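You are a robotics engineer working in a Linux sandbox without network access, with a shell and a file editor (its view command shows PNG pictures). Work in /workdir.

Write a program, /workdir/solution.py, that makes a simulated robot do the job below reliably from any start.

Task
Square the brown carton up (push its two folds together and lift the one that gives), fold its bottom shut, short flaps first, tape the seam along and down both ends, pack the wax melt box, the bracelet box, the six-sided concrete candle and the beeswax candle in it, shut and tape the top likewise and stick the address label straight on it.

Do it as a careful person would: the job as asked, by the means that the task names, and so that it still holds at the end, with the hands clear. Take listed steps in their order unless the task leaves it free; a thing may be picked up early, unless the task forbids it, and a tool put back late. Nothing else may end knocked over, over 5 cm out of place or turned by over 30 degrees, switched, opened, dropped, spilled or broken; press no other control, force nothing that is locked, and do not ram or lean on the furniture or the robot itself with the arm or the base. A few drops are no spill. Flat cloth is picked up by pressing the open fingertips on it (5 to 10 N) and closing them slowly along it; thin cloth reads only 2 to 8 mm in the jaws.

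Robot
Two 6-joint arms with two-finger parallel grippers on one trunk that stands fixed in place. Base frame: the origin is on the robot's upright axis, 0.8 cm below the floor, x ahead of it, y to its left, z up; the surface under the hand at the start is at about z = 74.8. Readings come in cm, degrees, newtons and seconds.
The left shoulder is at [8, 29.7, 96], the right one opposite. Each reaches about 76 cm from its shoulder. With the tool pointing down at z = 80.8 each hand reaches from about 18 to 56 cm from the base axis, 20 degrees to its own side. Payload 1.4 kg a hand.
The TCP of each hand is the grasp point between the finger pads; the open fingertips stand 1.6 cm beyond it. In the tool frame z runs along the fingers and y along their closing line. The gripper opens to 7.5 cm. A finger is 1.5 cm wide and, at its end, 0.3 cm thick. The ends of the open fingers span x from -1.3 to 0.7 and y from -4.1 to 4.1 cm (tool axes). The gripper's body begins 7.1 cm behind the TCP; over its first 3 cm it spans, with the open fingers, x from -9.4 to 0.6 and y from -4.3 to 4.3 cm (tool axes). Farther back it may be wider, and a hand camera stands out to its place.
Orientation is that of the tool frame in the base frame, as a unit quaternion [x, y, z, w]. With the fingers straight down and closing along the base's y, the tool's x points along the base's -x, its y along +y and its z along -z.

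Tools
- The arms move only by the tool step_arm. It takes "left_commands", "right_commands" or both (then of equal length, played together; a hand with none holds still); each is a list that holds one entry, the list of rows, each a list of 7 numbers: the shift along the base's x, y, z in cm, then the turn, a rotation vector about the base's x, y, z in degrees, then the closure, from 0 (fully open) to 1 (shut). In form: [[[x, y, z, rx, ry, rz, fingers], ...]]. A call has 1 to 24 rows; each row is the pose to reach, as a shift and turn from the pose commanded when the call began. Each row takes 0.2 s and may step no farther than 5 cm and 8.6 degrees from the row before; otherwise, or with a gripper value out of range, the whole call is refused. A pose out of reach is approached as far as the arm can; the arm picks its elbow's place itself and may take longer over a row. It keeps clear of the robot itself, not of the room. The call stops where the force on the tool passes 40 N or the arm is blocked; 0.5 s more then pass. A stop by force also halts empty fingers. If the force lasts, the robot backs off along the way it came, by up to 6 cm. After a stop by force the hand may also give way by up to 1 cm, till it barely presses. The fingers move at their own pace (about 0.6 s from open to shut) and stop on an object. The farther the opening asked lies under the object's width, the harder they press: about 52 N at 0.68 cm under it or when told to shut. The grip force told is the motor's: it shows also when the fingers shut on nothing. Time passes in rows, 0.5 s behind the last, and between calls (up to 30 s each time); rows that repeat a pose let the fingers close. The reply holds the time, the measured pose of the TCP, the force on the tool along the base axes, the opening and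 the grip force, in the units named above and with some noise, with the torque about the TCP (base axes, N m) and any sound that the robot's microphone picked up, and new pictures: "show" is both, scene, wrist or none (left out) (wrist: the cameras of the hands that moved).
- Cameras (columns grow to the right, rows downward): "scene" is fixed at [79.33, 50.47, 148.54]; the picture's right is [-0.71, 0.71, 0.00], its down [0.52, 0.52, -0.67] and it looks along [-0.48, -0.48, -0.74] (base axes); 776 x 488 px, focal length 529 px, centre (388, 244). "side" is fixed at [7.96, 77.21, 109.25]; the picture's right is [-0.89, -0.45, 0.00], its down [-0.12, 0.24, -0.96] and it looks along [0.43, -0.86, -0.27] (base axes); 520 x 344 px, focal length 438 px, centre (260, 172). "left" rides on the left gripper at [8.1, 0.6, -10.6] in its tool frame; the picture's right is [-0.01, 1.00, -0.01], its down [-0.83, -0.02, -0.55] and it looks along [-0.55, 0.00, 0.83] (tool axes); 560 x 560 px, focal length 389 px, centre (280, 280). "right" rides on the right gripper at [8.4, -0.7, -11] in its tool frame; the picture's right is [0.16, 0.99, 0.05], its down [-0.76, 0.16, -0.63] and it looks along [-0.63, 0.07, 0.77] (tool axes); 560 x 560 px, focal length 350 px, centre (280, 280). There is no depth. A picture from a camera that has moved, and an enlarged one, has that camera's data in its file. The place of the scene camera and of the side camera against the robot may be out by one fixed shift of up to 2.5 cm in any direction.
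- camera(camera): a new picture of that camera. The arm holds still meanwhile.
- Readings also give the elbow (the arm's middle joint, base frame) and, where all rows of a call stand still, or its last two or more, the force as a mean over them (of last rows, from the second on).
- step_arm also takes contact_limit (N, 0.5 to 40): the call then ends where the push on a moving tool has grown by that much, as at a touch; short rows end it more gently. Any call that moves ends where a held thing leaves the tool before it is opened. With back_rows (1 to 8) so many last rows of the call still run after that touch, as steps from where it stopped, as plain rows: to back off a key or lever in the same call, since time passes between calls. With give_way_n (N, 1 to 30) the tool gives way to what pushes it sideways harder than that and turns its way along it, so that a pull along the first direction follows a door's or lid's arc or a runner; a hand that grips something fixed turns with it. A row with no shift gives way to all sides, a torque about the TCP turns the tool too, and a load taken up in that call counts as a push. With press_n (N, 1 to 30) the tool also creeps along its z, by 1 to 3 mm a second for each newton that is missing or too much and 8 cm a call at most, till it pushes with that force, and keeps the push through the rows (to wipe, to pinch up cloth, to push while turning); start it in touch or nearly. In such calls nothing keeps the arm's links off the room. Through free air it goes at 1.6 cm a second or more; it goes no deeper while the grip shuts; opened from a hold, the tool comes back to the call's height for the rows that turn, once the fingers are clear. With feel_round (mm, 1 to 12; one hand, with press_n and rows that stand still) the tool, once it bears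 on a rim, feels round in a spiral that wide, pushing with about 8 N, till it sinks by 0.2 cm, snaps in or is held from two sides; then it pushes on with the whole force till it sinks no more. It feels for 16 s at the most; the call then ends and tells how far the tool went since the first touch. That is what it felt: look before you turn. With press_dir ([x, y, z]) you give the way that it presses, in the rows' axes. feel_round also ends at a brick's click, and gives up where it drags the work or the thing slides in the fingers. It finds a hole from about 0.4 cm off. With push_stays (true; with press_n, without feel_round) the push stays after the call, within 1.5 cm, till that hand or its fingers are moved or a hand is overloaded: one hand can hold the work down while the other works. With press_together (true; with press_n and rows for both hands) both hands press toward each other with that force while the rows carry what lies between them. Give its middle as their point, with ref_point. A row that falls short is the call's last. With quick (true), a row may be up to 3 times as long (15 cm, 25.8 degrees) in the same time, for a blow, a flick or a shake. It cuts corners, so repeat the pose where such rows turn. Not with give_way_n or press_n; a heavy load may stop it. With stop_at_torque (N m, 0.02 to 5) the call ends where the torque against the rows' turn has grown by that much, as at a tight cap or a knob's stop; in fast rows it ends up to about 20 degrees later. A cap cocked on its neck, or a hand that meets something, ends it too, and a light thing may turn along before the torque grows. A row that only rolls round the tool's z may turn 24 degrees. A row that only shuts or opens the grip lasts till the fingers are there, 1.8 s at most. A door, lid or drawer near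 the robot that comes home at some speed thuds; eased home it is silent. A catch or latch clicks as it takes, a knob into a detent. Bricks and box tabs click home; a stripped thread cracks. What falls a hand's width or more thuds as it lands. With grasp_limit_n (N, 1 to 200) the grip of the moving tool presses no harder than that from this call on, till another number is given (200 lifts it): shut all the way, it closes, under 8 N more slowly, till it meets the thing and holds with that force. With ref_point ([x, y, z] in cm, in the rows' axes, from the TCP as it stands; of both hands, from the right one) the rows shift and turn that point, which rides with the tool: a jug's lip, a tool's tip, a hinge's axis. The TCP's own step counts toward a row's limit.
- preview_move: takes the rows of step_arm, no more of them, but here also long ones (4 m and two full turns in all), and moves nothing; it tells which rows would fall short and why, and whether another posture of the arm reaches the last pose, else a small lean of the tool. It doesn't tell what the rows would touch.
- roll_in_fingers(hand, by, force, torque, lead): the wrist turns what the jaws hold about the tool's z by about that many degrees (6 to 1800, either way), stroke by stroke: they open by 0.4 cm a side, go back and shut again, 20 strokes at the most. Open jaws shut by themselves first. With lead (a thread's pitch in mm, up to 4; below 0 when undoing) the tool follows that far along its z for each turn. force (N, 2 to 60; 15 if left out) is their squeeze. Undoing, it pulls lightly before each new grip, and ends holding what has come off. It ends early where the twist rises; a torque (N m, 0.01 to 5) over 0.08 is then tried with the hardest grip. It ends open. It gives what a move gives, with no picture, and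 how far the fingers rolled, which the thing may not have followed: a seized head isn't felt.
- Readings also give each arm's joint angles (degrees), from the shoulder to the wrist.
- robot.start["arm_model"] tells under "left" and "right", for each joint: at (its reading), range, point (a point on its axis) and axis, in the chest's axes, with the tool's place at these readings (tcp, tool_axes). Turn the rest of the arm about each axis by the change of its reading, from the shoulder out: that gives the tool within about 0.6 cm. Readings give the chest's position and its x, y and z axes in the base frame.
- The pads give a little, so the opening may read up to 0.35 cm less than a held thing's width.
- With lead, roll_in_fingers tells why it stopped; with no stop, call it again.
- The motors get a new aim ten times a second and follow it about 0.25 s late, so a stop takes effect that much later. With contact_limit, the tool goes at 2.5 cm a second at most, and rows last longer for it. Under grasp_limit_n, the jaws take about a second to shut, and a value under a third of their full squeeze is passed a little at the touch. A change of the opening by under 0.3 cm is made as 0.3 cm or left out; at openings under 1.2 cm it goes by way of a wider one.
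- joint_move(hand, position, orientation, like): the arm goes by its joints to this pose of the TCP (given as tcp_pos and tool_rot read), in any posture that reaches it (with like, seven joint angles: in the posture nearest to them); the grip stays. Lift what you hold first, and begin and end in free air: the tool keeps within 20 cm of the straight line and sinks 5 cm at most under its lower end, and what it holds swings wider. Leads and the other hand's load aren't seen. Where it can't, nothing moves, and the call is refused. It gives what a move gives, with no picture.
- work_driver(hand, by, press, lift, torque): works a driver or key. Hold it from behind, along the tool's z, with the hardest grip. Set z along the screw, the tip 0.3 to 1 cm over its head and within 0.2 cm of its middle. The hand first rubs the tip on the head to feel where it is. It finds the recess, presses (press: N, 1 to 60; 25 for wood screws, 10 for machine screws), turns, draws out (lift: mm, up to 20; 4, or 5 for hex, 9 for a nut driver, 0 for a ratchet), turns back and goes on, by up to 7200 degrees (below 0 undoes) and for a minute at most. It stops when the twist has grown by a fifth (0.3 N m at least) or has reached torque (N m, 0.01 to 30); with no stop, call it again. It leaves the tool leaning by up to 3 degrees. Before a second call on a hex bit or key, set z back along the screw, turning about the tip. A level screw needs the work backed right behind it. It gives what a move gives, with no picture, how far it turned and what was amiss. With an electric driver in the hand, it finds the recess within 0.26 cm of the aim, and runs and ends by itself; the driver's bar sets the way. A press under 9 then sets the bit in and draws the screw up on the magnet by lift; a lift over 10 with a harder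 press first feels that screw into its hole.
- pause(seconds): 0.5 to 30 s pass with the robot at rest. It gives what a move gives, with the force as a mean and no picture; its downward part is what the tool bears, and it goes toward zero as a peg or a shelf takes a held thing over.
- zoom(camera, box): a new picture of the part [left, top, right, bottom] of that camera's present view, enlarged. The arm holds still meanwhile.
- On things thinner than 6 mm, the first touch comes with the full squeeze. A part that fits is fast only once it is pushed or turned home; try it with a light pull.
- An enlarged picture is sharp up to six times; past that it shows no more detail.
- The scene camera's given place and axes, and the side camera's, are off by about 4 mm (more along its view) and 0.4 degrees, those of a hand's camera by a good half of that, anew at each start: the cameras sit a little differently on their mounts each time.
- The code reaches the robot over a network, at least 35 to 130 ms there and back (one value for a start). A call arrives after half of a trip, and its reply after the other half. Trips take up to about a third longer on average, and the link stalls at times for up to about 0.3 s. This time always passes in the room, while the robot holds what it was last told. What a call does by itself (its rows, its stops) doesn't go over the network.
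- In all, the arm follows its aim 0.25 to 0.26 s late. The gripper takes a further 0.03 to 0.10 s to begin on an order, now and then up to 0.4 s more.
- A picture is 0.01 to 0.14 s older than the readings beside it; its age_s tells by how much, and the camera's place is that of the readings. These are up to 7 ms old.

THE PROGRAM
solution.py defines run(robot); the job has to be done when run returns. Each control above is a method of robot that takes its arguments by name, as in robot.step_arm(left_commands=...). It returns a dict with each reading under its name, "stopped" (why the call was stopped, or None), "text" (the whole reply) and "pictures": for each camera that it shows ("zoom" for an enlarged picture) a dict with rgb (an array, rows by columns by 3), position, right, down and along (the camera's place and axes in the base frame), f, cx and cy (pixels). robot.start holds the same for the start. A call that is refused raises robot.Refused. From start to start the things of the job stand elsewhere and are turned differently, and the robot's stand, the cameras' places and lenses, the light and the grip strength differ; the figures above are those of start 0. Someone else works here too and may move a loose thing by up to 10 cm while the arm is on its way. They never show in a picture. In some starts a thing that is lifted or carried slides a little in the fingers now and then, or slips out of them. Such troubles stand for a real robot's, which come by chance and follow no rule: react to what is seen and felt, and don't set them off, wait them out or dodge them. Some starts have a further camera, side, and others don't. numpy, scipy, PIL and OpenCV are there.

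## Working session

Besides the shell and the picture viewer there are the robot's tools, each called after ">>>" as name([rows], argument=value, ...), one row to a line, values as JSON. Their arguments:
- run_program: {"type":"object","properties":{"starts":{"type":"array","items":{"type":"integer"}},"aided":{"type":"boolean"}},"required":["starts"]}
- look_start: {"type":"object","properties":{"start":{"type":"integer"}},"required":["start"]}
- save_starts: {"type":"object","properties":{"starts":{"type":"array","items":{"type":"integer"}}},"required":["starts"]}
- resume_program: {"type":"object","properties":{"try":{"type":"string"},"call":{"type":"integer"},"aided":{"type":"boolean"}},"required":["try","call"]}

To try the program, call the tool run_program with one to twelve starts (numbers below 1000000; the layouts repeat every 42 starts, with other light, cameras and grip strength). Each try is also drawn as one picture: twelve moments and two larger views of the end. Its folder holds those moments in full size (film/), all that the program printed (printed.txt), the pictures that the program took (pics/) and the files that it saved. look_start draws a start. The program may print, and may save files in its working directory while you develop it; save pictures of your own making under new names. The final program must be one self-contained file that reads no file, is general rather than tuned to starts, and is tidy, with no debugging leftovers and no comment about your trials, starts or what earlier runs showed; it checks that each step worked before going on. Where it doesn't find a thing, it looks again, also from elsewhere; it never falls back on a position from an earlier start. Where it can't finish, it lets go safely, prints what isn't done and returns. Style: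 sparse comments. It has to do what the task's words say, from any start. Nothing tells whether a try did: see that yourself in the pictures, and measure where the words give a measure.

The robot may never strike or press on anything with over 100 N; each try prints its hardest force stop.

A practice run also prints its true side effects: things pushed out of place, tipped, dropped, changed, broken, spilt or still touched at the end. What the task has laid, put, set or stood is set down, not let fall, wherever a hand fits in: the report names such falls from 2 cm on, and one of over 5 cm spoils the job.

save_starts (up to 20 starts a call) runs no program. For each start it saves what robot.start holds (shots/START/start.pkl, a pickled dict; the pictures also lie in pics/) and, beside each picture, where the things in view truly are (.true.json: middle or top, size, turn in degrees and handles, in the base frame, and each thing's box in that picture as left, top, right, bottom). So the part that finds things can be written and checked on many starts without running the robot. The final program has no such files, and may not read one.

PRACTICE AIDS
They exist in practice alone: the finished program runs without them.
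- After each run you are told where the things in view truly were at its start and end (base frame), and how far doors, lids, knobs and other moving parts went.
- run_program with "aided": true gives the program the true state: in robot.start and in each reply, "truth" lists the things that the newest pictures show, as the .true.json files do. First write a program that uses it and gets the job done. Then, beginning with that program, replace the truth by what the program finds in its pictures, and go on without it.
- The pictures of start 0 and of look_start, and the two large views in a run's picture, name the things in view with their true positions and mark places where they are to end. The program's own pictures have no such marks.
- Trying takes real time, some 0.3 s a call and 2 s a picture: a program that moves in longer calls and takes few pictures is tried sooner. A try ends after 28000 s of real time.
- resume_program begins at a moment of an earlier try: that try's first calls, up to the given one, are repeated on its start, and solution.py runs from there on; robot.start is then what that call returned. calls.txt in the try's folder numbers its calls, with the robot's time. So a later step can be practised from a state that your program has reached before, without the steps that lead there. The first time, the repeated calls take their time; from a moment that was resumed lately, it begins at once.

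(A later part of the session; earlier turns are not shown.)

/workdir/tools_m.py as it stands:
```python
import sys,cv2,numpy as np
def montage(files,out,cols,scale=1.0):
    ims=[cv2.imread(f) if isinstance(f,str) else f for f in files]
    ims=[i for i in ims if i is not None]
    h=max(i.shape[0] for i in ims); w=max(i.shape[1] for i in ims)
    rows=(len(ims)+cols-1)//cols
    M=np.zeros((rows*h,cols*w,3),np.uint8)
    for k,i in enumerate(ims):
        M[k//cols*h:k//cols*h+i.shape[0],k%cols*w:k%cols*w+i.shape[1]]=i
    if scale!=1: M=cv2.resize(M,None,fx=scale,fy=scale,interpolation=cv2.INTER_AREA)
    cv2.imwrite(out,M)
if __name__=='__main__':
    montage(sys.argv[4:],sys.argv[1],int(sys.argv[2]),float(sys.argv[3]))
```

```bash
cd /workdir && cat dev/base0.py dev/geo.py dev/mk.sh dev/v.py
```

```text
import numpy as np, cv2, json, pickle, time
from scipy.spatial.transform import Rotation as Rot, Slerp
np.set_printoptions(precision=2,suppress=True,linewidth=200)
A=lambda *a: np.array(a if len(a)>1 else a[0],float)
def unit(v): v=np.asarray(v,float); return v/np.linalg.norm(v)
def rot(axis,deg): return Rot.from_rotvec(unit(axis)*np.radians(deg)).as_matrix()
def rv(R): return np.degrees(Rot.from_matrix(R).as_rotvec())
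def frame(z,y):
    z=unit(z); y=unit(A(y)-z*np.dot(y,z)); return np.column_stack([np.cross(y,z),y,z])
DOWN=frame([0,0,-1],[0,1,0])
X,Y,Z=np.eye(3)
class Bot:
    def __init__(s,robot,cmd=None):
        s.r=robot; s.last=robot.start; s.n=0
        s.cmd=cmd or {h:[A(s.last[h+'_tcp_pos']),Rot.from_quat(s.last[h+'_tool_rot']).as_matrix(),0.0] for h in('left','right')}
        s.truth={t['name']:t for t in s.last.get('truth',[])}
    def call(s,name,**k):
        r=getattr(s.r,name)(**k); s.n+=1
        if 'left_tcp_pos' in r or 'right_tcp_pos' in r: s.last={**s.last,**r}
        for t in r.get('truth',[]): s.truth[t['name']]=t
        return r
    def pos(s,h): return A(s.last[h+'_tcp_pos'])
    def R(s,h): return Rot.from_quat(s.last[h+'_tool_rot']).as_matrix()
    def go(s,left=None,right=None,v=3.0,w=7.0,hold=0,**k):
        # left/right: list of (p,R,g) waypoints, same count
        W={h:x for h,x in(('left',left),('right',right)) if x is not None}
        W={h:([x] if isinstance(x,tuple) else x) for h,x in W.items()}
        cur={h:list(s.cmd[h]) for h in W}; rows={h:[] for h in W}
        for i in range(len(next(iter(W.values())))):
            tg={h:[cur[h][j] if W[h][i][j] is None else (A(W[h][i][j]) if j<2 else W[h][i][j]) for j in range(3)] for h in W}
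            n=max(1,*[int(np.ceil(max(np.linalg.norm(tg[h][0]-cur[h][0])/v,np.linalg.norm(rv(tg[h][1]@cur[h][1].T))/w)-1e-6)) for h in W])
            for h in W:
                d=rv(tg[h][1]@cur[h][1].T)
                for j in range(1,n+1):
                    f=j/n
                    rows[h].append((cur[h][0]+f*(tg[h][0]-cur[h][0]),Rot.from_rotvec(np.radians(d*f)).as_matrix()@cur[h][1],tg[h][2]))
            cur=tg
        for h in W: rows[h]+=[rows[h][-1]]*hold
        N=len(next(iter(rows.values())))
        for a in range(0,N,24):
            kw={h+'_commands':[[[*map(float,p-s.cmd[h][0]),*map(float,rv(R@s.cmd[h][1].T)),float(g)] for p,R,g in rows[h][a:a+24]]] for h in W}
            kk=dict(k)
            if a+24<N: kk.pop('show',None)
            r=s.call('step_arm',**kw,**kk)
            for h in W: s.cmd[h]=list(rows[h][a:a+24][-1])
            with open('log.pkl','ab') as f: pickle.dump((s.n,{h:list(s.cmd[h]) for h in s.cmd},{k:v for k,v in r.items() if k!='pictures'}),f)
            for k_,v_ in r.items():
                if 'reach' in k_ or 'sound' in k_ or 'heard' in k_: print(s.n,'!!',k_,v_)
            if r['stopped'] or any('out of reach' in k_ for k_ in r):
                print('STOPPED',r['stopped'])
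                for h in W: s.cmd[h]=[s.pos(h),s.R(h),s.cmd[h][2]]
                break
        return r
    def rep(s,tag='',hs=('left','right')):
        for h in hs:
            print(s.n,tag,h[0],'p',s.pos(h),'e',s.pos(h)-s.cmd[h][0],'er',rv(s.R(h)@s.cmd[h][1].T).round(1),'F',A(s.last[h+'_contact_force']),'w',s.last[h+'_grip_width'],s.last[h+'_grip_force'],'q',A(s.last[h+'_joint angles'])[[0,1,3,4,5,6]].round(0))
    def pic(s,cam,name=None,box=None):
        r=s.call('zoom',camera=cam,box=box) if box is not None else s.call('camera',camera=cam)
        p=next(iter(r['pictures'].values()))
        if name: cv2.imwrite(name+'.png',p['rgb'][...,::-1])
        return p
    def zoom_at(s,cam,P,half,name):
        p=s.r.start['pictures'][cam] if cam in s.r.start.get('pictures',{}) else s.cams[cam]
        u,v=proj(p,P); d=np.dot(A(P)-p['position'],p['along']); r=half*p['f']/d
        return s.pic(cam,name,[max(0,int(u-r)),max(0,int(v-r*.63)),int(min(2*p['cx'],u+r)),int(min(2*p['cy'],v+r*.63))])
def proj(p,P):
    d=np.asarray(P,float)-p['position']; z=d@p['along']
    return np.stack([p['cx']+p['f']*(d@p['right'])/z,p['cy']+p['f']*(d@p['down'])/z],-1)
def ray(p,uv):
    uv=np.asarray(uv,float)
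    return (uv[...,:1]-p['cx'])/p['f']*p['right']+(uv[...,1:]-p['cy'])/p['f']*p['down']+p['along']
def onz(p,uv,z):
    d=ray(p,uv); return p['position']+d*((z-p['position'][2])/d[...,2:])
QLO=A(-145,-85,5,-85,5,-115); QHI=A(170,115,150,85,175,115)
def ik(h,p,R):
    sg=1 if h=='left' else -1
    x,y,z=R.T
    W=A(p)-4.4*x-16.63*z-A(6,30*sg,96)
    hd=np.arctan2(W[1],W[0]); e=A(np.cos(hd),np.sin(hd),0); n=A(-e[1],e[0],0)
    phi=np.arctan2(z@e,z[2]); 
    if phi<-np.pi/4: phi+=2*np.pi
    d=np.sin(phi)*e+np.cos(phi)*Z; up=np.cross(d,n)
    q5=90+sg*np.degrees(np.arcsin(np.clip(z@n,-1,1)))
    q6=-sg*np.degrees(np.arctan2(y@up,-(x@up)))
    r,hh=W@e-2-7.4*np.sin(phi),W[2]-7.4*np.cos(phi)
    D=np.hypot(r,hh); L1,L2=26.4,np.hypot(24.5,6)
    c=(D*D-L1*L1-L2*L2)/(2*L1*L2)
    over=max(0,D-L1-L2)
    bend=np.arccos(np.clip(c,-1,1))
    q2=np.degrees(np.arctan2(r,hh)-np.arctan2(L2*np.sin(bend),L1+L2*np.cos(bend)))
    q3=np.degrees(bend+np.arctan2(6,24.5))
    q=A(-sg*np.degrees(hd),q2,q3,np.degrees(phi)-q2-q3,q5,q6)
    m=min(np.min(q-QLO),np.min(QHI-q),np.degrees(bend)-15-10*over)
    return q,m
def tr(b,tag=''):
    T=b.truth; o=[]
    c=T.get('brown carton')
    if c: o.append(f"C{c['centre']} y{c['yaw']} t{c['tilt']}")
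    for n,t in sorted(T.items()):
        if 'now' in t: o.append(''.join(w[0] for w in n.split()[2:])+('k' if 'back' in n else '')+f"={t['now']:.0f}")
    print(b.n,tag,'t=%.1f'%b.last['time_s'],*o)
def snap(b,name,P,half=30,cam='scene'):
    b.truth={}
    p=b.zoom_at(cam,P,half,name); tr(b,name); return p
def tip(b,h): return b.pos(h)+1.6*b.R(h)[:,2]
pl=lambda t,R: t-1.6*R[:,2]
def servo(b,tg,n=3,tol=0.08,**k):
    # tg: {hand:(tip,R,g)}
    b.go(**{h:(pl(t,R),R,g) for h,(t,R,g) in tg.items()},hold=2,**k)
    for i in range(n):
        e={h:t-tip(b,h) for h,(t,R,g) in tg.items()}
        if max(np.abs(x).max() for x in e.values())<tol: break
        b.go(**{h:(b.cmd[h][0]+0.8*e[h],None,None) for h in tg},hold=2)
def touch(b,hs,d=-Z,f=5,step=0.25,n=16,verbose=False):
    F0={h:A(b.last[h+'_contact_force']) for h in hs}; out={}; log={h:[] for h in hs}
    for i in range(n):
        act=[h for h in hs if h not in out]
        if not act: break
        b.go(**{h:(b.cmd[h][0]+d*step,None,None) for h in act},hold=2)
        for h in act:
            F=A(b.last[h+'_contact_force'])
            if i==1: F0[h]=F
            log[h].append((round(float(tip(b,h)@d),2),round(float(-F@d),1)))
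            if i>1 and -(F-F0[h])@d>f: out[h]=tip(b,h)
    if verbose: print(log)
    return out

def fk(h,q,jac=False):
    sg=1 if h=='left' else -1
    P=A([6,30*sg,96],[8,30*sg,96],[8,30*sg,122.4],[32.5,30*sg,128.4],[39.9,30*sg,128.4],[43.4,30*sg,128.4],[56.53,30*sg,124.0])
    ax=A([0,0,-sg],[0,1,0],[0,1,0],[0,1,0],[0,0,sg],[-sg,0,0])
    R=A([0,0,1],[0,1,0],[-1,0,0]); d=A(q)-A(0,0,90,0,90,0)
    for i in range(6):
        M=rot(ax[i],d[i]); P[i+1:]=(P[i+1:]-P[i])@M.T+P[i]; ax[i+1:]=ax[i+1:]@M.T; R=M@R
    if jac: return np.vstack([np.cross(ax,P[6]-P[:6]).T/100,ax.T])
    return P[6],R
def wall(b):
    for n,t in b.truth.items():
        if 'left wall' in n or 'right wall' in n: return t['now']
        if 'back wall' in n: return round(180-t['now'],1)
KP=A(280,200,200,14,14,11)
def loaded(h,t,R,F):
    p=pl(t,R); q,m=ik(h,p,R); J=fk(h,q,True)
    tau=J.T@np.r_[F,np.cross(t-p,F)/100]
    return fk(h,q+np.degrees(tau/KP))
cs=lambda d: np.cos(np.radians(d)); sn=lambda d: np.sin(np.radians(d))
def load(f):
    L=[]
    with open(f,'rb') as g:
        while 1:
            try: L.append(pickle.load(g))
            except EOFError: return L
def resume(robot,run,n):
    import glob
    b=Bot(robot)
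    L=[x for x in load(glob.glob(f'/workdir/runs/{run}*/log.pkl')[0]) if x[0]<=n]
    b.cmd=L[-1][1]; b.n=n
    for x in L:
        b.last={**x[2],**b.last} if x is L[-1] else b.last
    b.truth={**{t['name']:t for x in L for t in x[2].get('truth',[])},**b.truth}
    s=int(glob.glob(f'/workdir/runs/{run}*')[0].split('start')[-1])
    st=pickle.load(open(f'/workdir/shots/{s}/start.pkl','rb')); b.cams=st['pictures']; b.r.start['pictures']=st['pictures']
    return b
def ang(b,n):
    t=b.truth.get('brown carton '+n); return t and t['now']
def gunR(d,p):
    gx=-A(d)*cs(p)-Z*sn(p); gy=-A(d)*sn(p)+Z*cs(p); return np.column_stack([gx,gy,np.cross(gx,gy)])
ROLLER=A(14.15,-5.05,0)
def grasp_tf(beta,xg,h=0):
    Rg=frame(A(sn(beta),0,-cs(beta)),Y); pg=A(xg,-1.7,h)
    return Rg,pg
def gun_pose(P,G,tf):
    Rg,pg=tf; return A(P)+G@(pg-ROLLER),G@Rg
def chk(h,p,R,tag=''):
    q,m=ik(h,p,R)
    if m<2: print('IK!',tag,h,q.round(),round(m))
    return p,R
def both(b,name,P,half=18):
    for cam in ('scene','side'): b.zoom_at(cam,P,half,name+cam[1])
def roller(b,tf):
    Rg,pg=tf; G=b.R('right')@Rg.T; return b.pos('right')+G@(ROLLER-pg),G
def extra(r):
    for k,v in r.items():
        if k not in('pictures','truth','text','stopped','time_s') and not k.startswith(('left','right','chest')): print('  ++',k,v)
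HS=('left','right'); SG={'left':1,'right':-1}
def tc(b,n=''): return A(b.truth[('brown carton '+n).strip()]['centre'])
def box_state(b,tag=''):
    C=b.truth['brown carton']; f=lambda n:(lambda v:'-' if v is None else int(round(v)))(ang(b,n))
    print(b.n,tag,C['centre'],C['yaw'],C['tilt'],'w',wall(b),'B',[f(s+' bottom flap') for s in('left','right','front','back')],'T',[f(s+' top flap') for s in('left','right','front','back')],'F',A(b.last['left_contact_force']).round(),A(b.last['right_contact_force']).round())
def tilted(d,t,y): return frame(-Z*cs(t)+A(d)*sn(t),y)
def push(h,t,R,F,g): 
    p,R2=loaded(h,A(t),R,A(F)); return (*chk(h,p,R2),g)
def at(h,t,R,g): return (*chk(h,pl(A(t),R),R),g)
def sideR(h,u,w,eps):
    s=SG[h]; a=np.cross(Z,u); wv=a*cs(w)-Z*sn(w)
    return frame(s*u*cs(eps)+wv*sn(eps),s*np.cross(u,wv))
def ikv(h,p,R):
    sg=SG[h]; x,y,z=R[...,0],R[...,1],R[...,2]; dot=lambda a,b:(a*b).sum(-1)
    W=p-4.4*x-16.63*z-A(6,30*sg,96)
    hd=np.arctan2(W[...,1],W[...,0]); o=0*hd
    e=np.stack([np.cos(hd),np.sin(hd),o],-1); n=np.stack([-np.sin(hd),np.cos(hd),o],-1)
    phi=(np.arctan2(dot(z,e),z[...,2])+np.pi/4)%(2*np.pi)-np.pi/4
    up=np.cross(np.sin(phi)[...,None]*e+np.cos(phi)[...,None]*Z,n)
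    r,hh=dot(W,e)-2-7.4*np.sin(phi),W[...,2]-7.4*np.cos(phi)
    D=np.hypot(r,hh); L1,L2=26.4,np.hypot(24.5,6)
    bend=np.arccos(np.clip((D*D-L1*L1-L2*L2)/(2*L1*L2),-1,1))
    q2=np.arctan2(r,hh)-np.arctan2(L2*np.sin(bend),L1+L2*np.cos(bend)); q3=bend+np.arctan2(6,24.5)
    q=np.degrees(np.stack([-sg*hd,q2,q3,phi-q2-q3,np.pi/2+sg*np.arcsin(np.clip(dot(z,n),-1,1)),-sg*np.arctan2(dot(y,up),-dot(x,up))],-1))
    return q,np.minimum(np.minimum(q-QLO,QHI-q).min(-1),np.degrees(bend)-15-10*np.maximum(0,D-L1-L2))
def hand_balls(g):
    o=3.75*(1-g); B=[]
    for s in (-1,1):
        for z,x0,t in ((0,-2.5,.9),(-1.9,-4,1.5),(-3,-5.4,2),(-4.2,-7,2.3),(-5.1,-9.4,2.3)):
            B+=[(x,s*(o+t*k),z,0) for x in np.linspace(x0,.5,2+int(-x0/3)) for k in ((0,1) if o else (1,))]
    B+=[(x,y,-6.7,1.5) for x in (-8.4,-4.6,-.9) for y in np.linspace(-1,1,3)*max(2.6,o+1.2)]
    B+=[(-4.4,0,z,2.9) for z in (-10,-13,-16,-19)]+[(x,0,-12,.6) for x in (0,2,4,6)]+[(8.4,0,-11.5,1.9)]
    return A(B)
def balls(h,p,R,g):
    B=hand_balls(g); P=p[...,None,:]+np.einsum('...ij,kj->...ki',R,B[:,:3])
    q=np.radians(ikv(h,p,R)[0]); hd=-SG[h]*q[...,0]; e=np.stack([np.cos(hd),np.sin(hd),0*hd],-1)
    d=lambda a:np.sin(a)[...,None]*e+np.cos(a)[...,None]*Z
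    W=p-4.4*R[...,0]-16.63*R[...,2]; phi=q[...,1:4].sum(-1)
    J4=W-7.4*d(phi); E=A(6,30*SG[h],96)+2*e+26.4*d(q[...,1])
    L=[W+7*d(phi-np.pi/2)]+[J4+(E-J4)*f for f in (0,.25,.5,.75)]
    return np.concatenate([P,np.stack(L,-2)],-2),np.r_[B[:,3],4.2,4.5,4,4,4]
def slab_dist(P,r,slabs):
    d=np.full(P.shape[:-1],99.)
    for c,R,half in slabs:
        q=np.abs((P-c)@R)-half
        d=np.minimum(d,np.linalg.norm(np.maximum(q,0),axis=-1)+np.minimum(q.max(-1),0))
    return (d-r).min(-1)
def carton_slabs(c,u,rim,ang):
    # c: foot centre; ang: left,right,front,back flap angles (None leaves one out)
    a=np.cross(Z,u); S=[(c-5*Z,np.eye(3),A(200,200,5))]
    for n,off,w,f in zip((u,-u,a,-a),(10.5,10.5,7.5,7.5),(7.5,7.5,10.5,10.5),ang):
        t=np.cross(Z,n); S.append((c-n*off+Z*rim/2,np.column_stack([n,t,Z]),A(.2,w,rim/2)))
        if f is not None:
            e=n*sn(f)+Z*cs(f); S.append((c-n*off+Z*rim+3.75*e,np.column_stack([np.cross(t,e),t,e]),A(.2,w,3.75)))
    return S
def tool_grid(tmax=75,dt=7.5,dr=15):
    L=[]
    for t in np.arange(0,tmax+1,dt):
        for hd in np.linspace(0,360,max(1,int(360*sn(t)/dt)),endpoint=False):
            M=rot(A(sn(hd),-cs(hd),0),t)
            L+=[M@rot(Z,r)@DOWN for r in range(-180,180,dr)]
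    return A(L)
def describe(R):
    z=R[:,2]; t=np.degrees(np.arccos(-z[2])); hd=np.degrees(np.arctan2(z[1],z[0])) if t>.1 else 0
    r=rv(rot(A(sn(hd),-cs(hd),0),t).T@R@DOWN.T)[2]; return round(t),round(hd),round(r)
def thr(t,hd,r): return rot(A(sn(hd),-cs(hd),0),t)@rot(Z,r)@DOWN
#!/bin/bash
cd /workdir/dev; cat "$@" > ../solution.py; python3 -m py_compile ../solution.py
import sys,glob,cv2,numpy as np
sys.path.insert(0,'/workdir')
from tools_m import montage
# v.py cols scale names... (from the newest run, or RUN=...)
import os
d=os.environ.get('RUN') and glob.glob(f"/workdir/runs/{os.environ['RUN']}*")[0] or max(glob.glob('/workdir/runs/*'),key=lambda f:int(os.path.basename(f).split('_')[0]))
ims=[]
for n in sys.argv[3:]:
    for f in sorted(glob.glob(f'{d}/{n}.png')+glob.glob(f'{d}/{n}.jpg')):
        im=cv2.imread(f); g=np.log(0.45)/np.log(np.clip(im.mean()/255,.1,.45))
        im=(255*(im/255.)**g).astype(np.uint8)
        cv2.putText(im,os.path.basename(f)[:-4],(5,25),0,0.9,(0,255,255),2); ims.append(im)
montage(ims,os.environ.get('OUT','/workdir/view/a.png'),int(sys.argv[1]),float(sys.argv[2])); print(d,len(ims))
```

```bash
cd /workdir && cat dev/p1.py dev/p2.py dev/p3.py dev/e17.py
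```

```text
def flat(b):
    C=b.truth['brown carton']; c=A(C['centre']); c[2]=b.zt
    u=A(cs(C['yaw']),sn(C['yaw']),0); return c,u,np.cross(Z,u)
def resync(b,hs=HS):
    for h in hs: b.call('joint_move',hand=h,position=list(b.cmd[h][0]),orientation=list(Rot.from_matrix(b.cmd[h][1]).as_quat()))
def drag(b,c1,u1):
  for it in range(3):
    c,u,a=flat(b)
    if np.linalg.norm(c-c1)<1.5 and u@u1>cs(3): break
    R={h:tilted(A(cs(25),-SG[h]*sn(25),0),10,Y) for h in HS}; s={'left':-4,'right':17}
    P=lambda h,c,u,z: c+u*s[h]+Z*z
    b.go(**{h:at(h,P(h,c,u,6),R[h],1) for h in HS})
    b.go(**{h:at(h,P(h,c,u,2),R[h],1) for h in HS},v=2,hold=1)
    b.go(**{h:(None,None,1) for h in HS},hold=7,press_n=4,press_dir=[0,0,-1])
    d={h:P(h,c1,u1,0)-P(h,c,u,0) for h in HS}
    b.go(**{h:at(h,P(h,c1,u1,2)+unit(d[h])*min(1.8,2*np.linalg.norm(d[h])),R[h],1) for h in HS},v=.6,hold=1,press_n=4,press_dir=[0,0,-1])
    b.go(**{h:at(h,P(h,c1,u1,7),R[h],1) for h in HS},v=2,hold=1); resync(b); box_state(b,'dragged')
def square(b):
    c,u,a=flat(b)
    RL=tilted(u,30,-u); RR=tilted(-u,25,-u)
    b.go(left=[at('left',c-u*12+5*Z,RL,1),at('left',c-u*12+1*Z,RL,1)],right=[at('right',c+u*27+5*Z,RR,1),at('right',c+u*27+1.5*Z,RR,1)])
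    servo(b,{'left':(c-u*11.3,RL,1),'right':(c+u*26.2+.7*Z,RR,1)})
    for F,lift in ((0,0),(4,0),(7,0),(7,1.5),(10,1.5),(13,1.5),(16,1.5),(19,1.5),(22,1.5),(25,1.5)):
        b.go(left=push('left',c-u*10.6+lift*.2*Z,RL,u*F,1),right=push('right',c+u*25.6+(lift+.7)*Z,RR,-u*F,1),v=.6,hold=2)
        if wall(b)>4: break
    box_state(b,f'gave {F}')
    def arc(th,F,RL=RL):
        d=u*cs(th)+Z*sn(th); g=unit(21*u+15*d)
        return push('left',c-u*10.6,RL,u*F,1),push('right',c+u*10.5+15*d+.2*Z,RR,-g*F,1)
    def run(L,v):
        L=[arc(*x) for x in L]; b.go(left=[x[0] for x in L],right=[x[1] for x in L],v=v,hold=2); box_state(b,'arc')
    run([(14,F*.7),(22,8),(35,5),(50,4),(65,3),(80,3),(90,3)],1)
    R2=tilted(u,58,-u)
    run([(90,3,R2),(105,3,R2),(120,3,R2),(134,3,R2)],1)
    run([(120,3,R2),(110,3,R2),(100,2,R2)],1)
    b.go(right=(b.cmd['right'][0]+Z*3+u*1,None,None),v=.5,hold=2); box_state(b,'off')
    b.go(left=(b.cmd['left'][0]-u*4+Z*2,None,None),right=(b.cmd['right'][0]+Z*2+u*10,None,None),v=2,hold=2); box_state(b,'free')
def turn(b,c0,c1,u,u1=None,tall0=False,eps=35,F=6,g=.35):
    u1=u if u1 is None else u1
    P=lambda h,c,u,d=0: c-SG[h]*u*(10.85+d)
    ra,rb=(7.85,12.85) if tall0 else (12.85,7.85)
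    def path(w0,f):
        c=c0+(c1-c0)*f; uu=unit(u+(u1-u)*f)
        c[2]=b.zt+ra*sn(90*f)+rb*cs(90*f)+(2.2 if 0<f<1 else 0)
        return c,uu,w0+90*f
    fs=(0,.01,.15,.3,.45,.6,.75,.88,.99,1)
    def margin(w0):
        return min(ik(h,*loaded(h,P(h,c,uu,d),sideR(h,uu,w,eps),SG[h]*uu*F*(d==0)))[1] for c,uu,w in (path(w0,f) for f in fs) for h in HS for d in (0,3))
    w0=max(range(0,50,3),key=margin); print('w0',w0,margin(w0))
    c0,_,_=path(w0,0); c1,_,_=path(w0,1)
    b.go(**{h:[at(h,P(h,c0,u,6)+Z*7,sideR(h,u,w0+15,eps),g),at(h,P(h,c0,u,4),sideR(h,u,w0,eps),g)] for h in HS})
    b.go(**{h:at(h,P(h,c0,u,1),sideR(h,u,w0,eps),g) for h in HS},v=1.5,hold=1); box_state(b,'near')
    hold=lambda h,f:(lambda c,uu,w:push(h,P(h,c,uu),sideR(h,uu,w,eps),SG[h]*uu*F,g))(*path(w0,f))
    b.go(**{h:hold(h,0) for h in HS},v=.5,hold=2); box_state(b,'held')
    print('gap',(tip(b,'right')-tip(b,'left'))@u)
    for ff in (fs[1:5],fs[5:]):
        b.go(**{h:[hold(h,f) for f in ff] for h in HS},v=1.2,w=5,hold=2); box_state(b,'turned')
    b.go(**{h:at(h,P(h,c1,u1,.7),sideR(h,u1,w0+90,eps),g) for h in HS},v=.5,hold=2)
    b.go(**{h:[at(h,P(h,c1,u1,3),sideR(h,u1,w0+90,eps),g),at(h,P(h,c1,u1,8)+Z*6,sideR(h,u1,60,eps),g)] for h in HS},v=2,hold=2); box_state(b,'off')
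def axR(h,u,roll,w=60,eps=22):
    R=sideR(h,u,w,eps); return rot(R[:,2],-SG[h]*roll)@R
def flap_pose(H,u,psi,g,gam=40,d=5.0,back=0):
    a=np.cross(Z,u); e=-a*cs(psi)+Z*sn(psi)
    z=-e*cs(gam)-u*sn(gam); x=u*cs(gam)-e*sn(gam); R=np.column_stack([x,np.cross(z,x),z])
    return (*chk('right',H+d*e-back*z,R),g)
def stand(b,c1,u1,psi0=25):
    c,u,a=flat(b); th=wall(b); a1=np.cross(Z,u1)
    H=c-5.35*a+15*cs(th)*u+(15*sn(th)+.5)*Z
    b.go(right=[flap_pose(H,u,psi0+20,0,back=8),flap_pose(H-2*Z,u,psi0+5,0,back=5)])
    b.go(right=flap_pose(H-1*Z,u,psi0,0),v=1.5,hold=1)
    b.go(right=(None,None,.7),grasp_limit_n=20); box_state(b,'in')
    b.go(right=flap_pose(H+1*Z,u,psi0-5,.7)); b.go(right=(None,None,1)); box_state(b,'shut'); b.rep('shut',['right'])
    H1=c1+7.7*a1+18.2*Z
    b.go(right=[flap_pose(H+8*Z,u,psi0+5,1),flap_pose(H+11*Z,u,50,1),flap_pose(H1+6*Z-3*a1,u1,70,1),flap_pose(H1+3*Z,u1,90,1)],v=2,w=5,hold=2); box_state(b,'air'); b.rep('air',['right'])
    b.go(right=flap_pose(H1-2*Z,u1,90,1),v=.4,contact_limit=9); box_state(b,'down'); b.rep('down',['right'])
    b.go(right=(None,None,.4)); b.go(right=flap_pose(H1,u1,85,.4,back=6),hold=1); box_state(b,'stands')
def upright(b):
    C=b.truth['brown carton']; u=A(cs(C['yaw']),sn(C['yaw']),0); a=np.cross(Z,u); th=wall(b)
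    c=A(C['centre'])+7.7*(a*sn(th)+u*cs(th)); c[2]=b.zt; return c,u,a
def fold_short(b,rim,top=140,wait=10):
    c,u,a=upright(b); R={h:frame(-Z+a*.3+SG[h]*u*.36,Y) for h in HS}
    def P(h,f,F,rho):
        n=SG[h]*u; m=n*cs(f)-Z*sn(f)
        return push(h,c-10.5*n-1.5*a+rim*Z+rho*(n*sn(f)+Z*cs(f))-.5*m+.4*R[h][:,0],R[h],F*m,1)
    b.go(**{h:[at(h,c-SG[h]*u*17-4*a+Z*(rim+9),frame(-Z+a*.5+SG[h]*u*.4,Y),1),P(h,-30,0,6)] for h in HS},hold=1)
    for L in ([(0,0,5.5),(20,2,5.5),(45,4,5.3)],[(70,5,5),(90,6,4.5)],[(105,6,4.3),(120,7,4.2)],[(top,7,4.2)]):
        b.go(**{h:[P(h,*x) for x in L] for h in HS},v=.7,hold=2); box_state(b,L[-1][0])
    b.rep(); both(b,'a',c+Z*rim,22)
    b.call('pause',seconds=wait); box_state(b,'held')
    b.go(**{h:[P(h,110,3,4.2),P(h,80,0,4.5),P(h,30,0,7)] for h in HS},v=1,hold=2); box_state(b,'free')
def move_box(b,c1,u1,rim):
    c,u,a=upright(b); H=c+7.7*a+rim*Z; H1=c1+7.7*np.cross(Z,u1)+rim*Z
    b.go(right=[flap_pose(H+7*Z,u,80,.2),flap_pose(H,u,90,.2)],hold=1)
    b.go(right=(None,None,1),grasp_limit_n=20); b.rep('shut',['right'])
    b.go(right=[flap_pose(H+1.5*Z,u,90,1),flap_pose(H1+1.5*Z,u1,90,1),flap_pose(H1,u1,90,1)],v=1.5,w=5,hold=2)
    b.go(right=(None,None,.3)); b.go(right=flap_pose(H1+7*Z,u1,90,.3),hold=1); box_state(b,'moved')
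def jm(b,h,*poses,**k):
    L=[]; q0=ik(h,*b.cmd[h][:2])[0]
    for p,R,g in poses:
        q1=ik(h,p,R)[0]; n=int(np.abs(q1-q0).max()/6)+1
        L+=[(*fk(h,q0+(q1-q0)*i/n),g) for i in range(1,n)]+[(p,R,g)]; q0=q1
    return b.go(**{h:L},v=4.5,w=8.4,**k)
TF=grasp_tf(43,-6,-.7)
def take_gun(b):
    Gt=b.truth['red tape gun']; g=A(Gt['centre']); G0=rot(Z,Gt['yaw'])
    p,R=chk('right',*gun_pose(g+G0@ROLLER,G0,TF))
    jm(b,'right',(p+Z*18,R,.3),(p+Z*7,R,.3),grasp_limit_n=200)
    servo(b,{'right':(p+1.6*R[:,2],R,.3)},v=1.5)
    b.go(right=(None,None,1)); b.rep('shut',['right'])
    b.go(right=(b.cmd['right'][0]+Z*14,None,None),v=1.5,hold=2); b.rep('up',['right'])
def fold_long(b,rim,sl=1.5,sr=4.5,part=0):
    c,u,a=upright(b); RR=frame(-Z-.9*a-.75*u,-a); H=c+7.7*a+rim*Z
    L=lambda s,z,F=0,t=75,sl=sl,g=1:push('left',c+(s-7.6)*a+(rim+z)*Z+sl*u,tilted(a,t,-u),-F*Z,g)
    P=lambda s,z,F=0:push('right',c-(s-7.6)*a+u*sr+(rim+z)*Z,RR,-F*Z,1)
    if part<1:
        jm(b,'left',L(-5,9,0,60),L(-3.5,5,0,65))
        b.go(left=[L(0,5,0,70),L(3,4.5),L(7,3.5),L(7,.6,3),L(6.5,.6,8)],v=1,hold=8); box_state(b,'near')
        b.go(left=[L(5,3),L(0,5,0,70),L(-3,3,0,65,g=.1),L(-3,-1,0,65,sr-1,.1),L(-.6,-1.3,0,65,sr-1,.1)],v=1.5,hold=1)
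        b.go(right=(None,None,.3)); b.go(right=flap_pose(H+7*Z,u,90,.3,gam=45),hold=1); box_state(b,'out')
    c,u,a=upright(b)
    jm(b,'right',P(-3,10),P(-3,5.5))
    b.go(right=[P(0,5.5),P(8,4.8)],v=.9,hold=1); box_state(b,'45')
    b.go(right=[P(7.5,2.5,2),P(6,.6,7)],v=.7,hold=2); box_state(b,'far'); b.rep(); c,u,a=upright(b)
    b.go(right=P(4.7,.6,9),v=.7)
    b.go(left=[L(-3,0,0,62,sr-1,.1),L(-2,7,0,60),L(7,7.5,0,70)],v=2); box_state(b,'above'); c,u,a=upright(b)
    b.go(left=[L(9,4),L(9.6,.6,3),L(9.6,.6,12)],v=.8,hold=2); box_state(b,'press')
    b.go(right=[P(4.7,.6),P(4,4),P(0,10)],v=1.5,hold=2); box_state(b,'held'); b.rep(); both(b,'b',c+Z*rim,22)
def gun_cmd(P,G,F=np.zeros(3),W=5.0):
    p,R=gun_pose(P,G,TF); q,m=ik('right',p,R); J=fk('right',q,True)
    com=A(P)+G@(A(2,0,0)-ROLLER)
    tau=J.T@np.r_[F+W*Z,(np.cross(A(P)-p,F)+np.cross(com-p,W*Z))/100]
    return (*chk('right',*fk('right',q+np.degrees(tau/KP))),1)
def gstate(b,tag,c,u,rim,pic=True):
    P,G=roller(b,TF); a=np.cross(Z,u); d=P-c
    if pic: both(b,tag,P,13)
    g=b.truth['red tape gun']; hv=A(g['handles'][0])-g['centre']; p=191-np.degrees(np.arctan2(hv[2],-np.hypot(*hv[:2])))
    Gt=gunR(-A(cs(g['yaw']),sn(g['yaw']),0),p); dt=A(g['centre'])+Gt@ROLLER-c
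    print(tag,'read',A(d@u,d@a,d[2]-rim).round(1),round(-np.degrees(np.arcsin(G[2,0]))),'true',A(dt@u,dt@a,dt[2]-rim).round(1),round(p),g['yaw'],g['tilt'],"box",round((upright(b)[0]-c)@u,1),round((upright(b)[0]-c)@a,1),b.truth["brown carton"]["yaw"],"F",(A(u,a,Z)@b.last["right_contact_force"]).round())
def put_gun(b,g,yaw):
    G0=rot(Z,yaw); P=A(g)+G0@ROLLER
    jm(b,'right',gun_cmd(P+Z*20,G0,W=4),gun_cmd(P+Z*3,G0,W=4))
    b.go(right=[gun_cmd(P+.3*Z,G0,W=4),gun_cmd(P,G0,W=0)],v=.6,hold=2); b.go(right=(None,None,.3))
    b.go(right=(b.cmd['right'][0]+Z*12,None,None))
def lookR(eye,P):
    z=unit(A(P)-eye); y=unit(np.cross(Z,z)); R=rot(y,33.5)@frame(z,y); return eye-R@A(8.2,0,-10.8),R,0
def run(robot):
    b=resume(robot,'049',140); b.zt=74.8
    c=A(44.4,-.6,74.8); u=-A(cs(32),sn(32),0); a=np.cross(Z,u)
    def swing(tag):
        T=b.truth; v=None
        for n,k in (('right wall',1),('left wall',-1)):
            if 'brown carton '+n in b.last_names: v=A(T['brown carton '+n]['axis'])
        print(b.n,tag,T['brown carton']['centre'],T['brown carton']['yaw'],T['brown carton']['tilt'],'axis',v, None if v is None else round(np.degrees(np.arctan2(v@u,v[2]))),tip(b,'left').round(1),tip(b,'right').round(1))
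    def Rs(h,u):
        a=np.cross(Z,u)
        z=unit(a-.3*Z) if h=='left' else unit(-a-.25*Z-u*np.tan(np.arctan2(-u[1],-u[0])-.07))
        best=max(range(-180,180,10),key=lambda r:(lambda R:min(ik(h,pl(c-SG[h]*8*a+9*Z,R),R)[1],20)+10*min(-R[2,0],.4)-10*max(-R[2,0]-.6,0))(rot(z,r)@frame(z,u)))
        return rot(z,best)@frame(z,u)
    u1=-A(cs(12),sn(12),0); R0={h:Rs(h,u) for h in HS}; R1={h:Rs(h,u1) for h in HS}
    for h in HS:
        z0,z1=R0[h][:,2],R1[h][:,2]; R1[h]=rot(np.cross(z0,z1),np.degrees(np.arccos(z0@z1)))@R0[h]
    def P(h,u,R,s,z,o,F):
        a=np.cross(Z,u); return push(h,c+s*u+z*Z-SG[h]*a*(7.9+o),R[h],SG[h]*a*F,1)
    def go(tag,*L,v=.8):
        r=b.go(**{h:[P(h,*x) for x in L] for h in HS},v=v,hold=3); b.last_names=[t['name'] for t in r['truth']]; swing(tag)
    for s,z in ((8,18.5),(4,16.5),(0,14.5),(-1,12),(-1.5,9.9)): go(z,(u1,R1,s,z,0,7))
    go('off',(u1,R1,-1.5,9.9,0,0),(u1,R1,-1.5,10,3,0),(u1,R1,0,18,5,0))
    both(b,'b',c+Z*15,28)
    jm(b,'right',(A(33,-40,97),thr(15,-15,0),0),hold=2); b.pic('right','r')
    b.zoom_at('scene',A(43.3,-48.4,81),11,'l'); b.zoom_at('side',A(43.3,-48.4,81),11,'m'); print(b.truth['address label'])
```

View /workdir/start0/pics/000_scene.png

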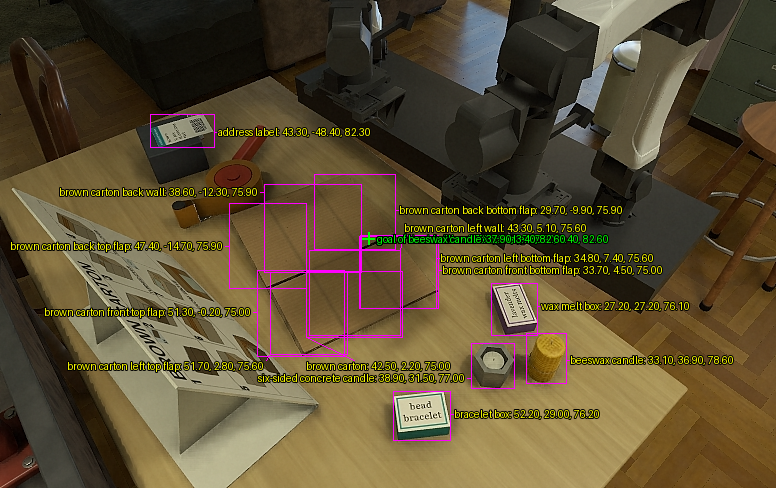

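```bash
cd /workdir && ls runs/050_start0 && cat runs/050_start0/printed.txt | tail -20 && RUN=050 python3 dev/v.py 3 0.7 'b?' r l m && cat shots/0/pics/*scene*.true.json | head -c 5000
```

```text
bc.png
bi.png
calls.txt
film
film.png
l.png
log.pkl
m.png
pics
printed.txt
r.png
solution.py
141 18.5 [35.3, 6.4, 90.4] 3.0 100 axis [ 0.73  0.32 -0.6 ] -127 [35.1  5.2 93.5] [37.7 -9.8 93. ]
142 16.5 [39.1, 7.2, 88.8] 4.0 99 axis [ 0.72  0.3  -0.63] -129 [39.1  6.1 91.8] [41.4 -9.  91.6]
143 14.5 [42.3, 7.6, 87.0] 9.0 98 axis [ 0.49  0.24 -0.84] -147 [43.3  6.9 89.9] [45.7 -8.  89.6]
144 12 [41.8, 7.3, 84.6] 13.0 96 axis [ 0.25  0.17 -0.95] -162 [43.8  7.  87.2] [46.5 -7.8 87.2]
145 9.9 [41.8, 7.3, 82.8] 13.0 96 axis [ 0.07  0.12 -0.99] -173 [44.4  7.1 85. ] [46.9 -7.7 85. ]
146 off [42.1, 7.0, 80.3] 14.0 90 axis [ 0.  0. -1.] 180 [42.  12.1 92.6] [ 46.9 -13.2  92.5]
{'name': 'address label', 'centre': [43.3, -48.4, 82.3], 'size': [7.6, 11.4, 0.0], 'yaw': -105.0, 'tilt': 0, 'foot_top_z': [82.2, 82.4]}
/workdir/runs/050_start0 5
{"time_s": 0.0, "things": [{"name": "brown carton", "centre": [42.5, 2.2, 75.0], "size": [21.0, 10.6, 0.4], "yaw": -105.0, "tilt": 0, "foot_top_z": [74.8, 75.1], "box": [306, 271, 402, 337]}, {"name": "wax melt box", "centre": [27.2, 27.2, 76.1], "size": [8.3, 5.1, 2.5], "yaw": -126.0, "tilt": 0, "foot_top_z": [74.8, 77.3], "box": [491, 283, 537, 335]}, {"name": "brown carton inside", "top": [37.9, 3.4, 82.6], "size": [19.8, 13.8], "yaw": -105.0}, {"name": "bracelet box", "centre": [52.2, 29.0, 76.2], "size": [7.3, 5.4, 2.9], "yaw": 141.0, "tilt": 0, "foot_top_z": [74.8, 77.7], "box": [393, 391, 450, 440]}, {"name": "six-sided concrete candle", "centre": [38.9, 31.5, 77.0], "size": [5.1, 5.9, 4.4], "yaw": 159.0, "tilt": 0, "foot_top_z": [74.8, 79.1],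 "box": [471, 343, 514, 388]}, {"name": "beeswax candle", "centre": [33.1, 36.9, 78.6], "size": [4.3, 4.3, 7.7], "yaw": -90.0, "tilt": 0, "foot_top_z": [74.8, 82.5], "box": [526, 333, 566, 383]}, {"name": "address label", "centre": [43.3, -48.4, 82.3], "size": [7.6, 11.4, 0.0], "yaw": -105.0, "tilt": 0, "foot_top_z": [82.2, 82.4], "box": [150, 114, 214, 147]}, {"name": "brown carton back bottom flap", "centre": [29.7, -9.9, 75.9], "handles": [[26.0, -12.4, 75.9]], "moves": "turns", "axis": [-0.26, -0.96, 0.0], "pivot": [33.4, -10.9, 75.9], "now": 0.0, "shut_open": [90.0, 0.0], "box": [314, 174, 395, 249]}, {"name": "brown carton right bottom flap", "centre": [29.3, -12.9, 75.2], "handles": [[27.1, -9.8, 75.1]], "moves": "turns", "axis": [0.26, 0.96, -0.03], "pivot": [33.0, -13.9, 75.2], "now": -0.0, "shut_open": [90.0, 0.0]}, {"name": "brown carton back wall", "centre": [38.6, -12.3, 75.9], "moves": "turns", "axis": [-0.96, 0.26, 0.0], "pivot": [35.8, -22.4, 75.7], "now": 178.0, "shut_open": [90.0, 0.0], "box": [264, 184, 361, 272]}, {"name": "brown carton front bottom flap", "centre": [33.7, 4.5, 75.0], "handles": [[31.7, 8.6, 75.0]], "moves": "turns", "axis": [0.26, 0.96, 0.0], "pivot": [37.4, 3.5, 75.0], "now": 0.0, "shut_open": [90.0, 0.0], "box": [360, 235, 438, 308]}, {"name": "brown carton left bottom flap", "centre": [34.8, 7.4, 75.6], "handles": [[31.3, 5.8, 75.7]], "moves": "turns", "axis": [-0.26, -0.96, 0.03], "pivot": [38.5, 6.3, 75.6], "now": 0.0, "shut_open": [90.0, 0.0], "box": [359, 236, 436, 308]}, {"name": "brown carton left wall", "centre": [43.3, 5.1, 75.6], "moves": "turns", "axis": [-0.96, 0.26, 0.0], "pivot": [41.3, -2.2, 75.7], "now": 2.0, "shut_open": [90.0, 0.0], "box": [309, 250, 400, 335]}, {"name": "brown carton back top flap", "centre": [47.4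, -14.7, 75.9], "handles": [[50.2, -15.5, 75.9]], "moves": "turns", "axis": [0.26, 0.96, 0.0], "pivot": [43.7, -13.7, 75.9], "now": 0.0, "shut_open": [90.0, 0.0], "box": [229, 203, 306, 288]}, {"name": "brown carton front top flap", "centre": [51.3, -0.2, 75.0], "handles": [[54.2, -1.0, 75.0]], "moves": "turns", "axis": [-0.26, -0.96, 0.0], "pivot": [47.6, 0.8, 75.0], "now": 0.0, "shut_open": [90.0, 0.0], "box": [257, 270, 344, 356]}, {"name": "brown carton left top flap", "centre": [51.7, 2.8, 75.6], "handles": [[54.6, 2.0, 75.6]], "moves": "turns", "axis": [0.26, 0.96, -0.03], "pivot": [48.0, 3.8, 75.6], "now": 0.0, "shut_open": [90.0, 0.0], "box": [270, 272, 347, 354]}]}
```

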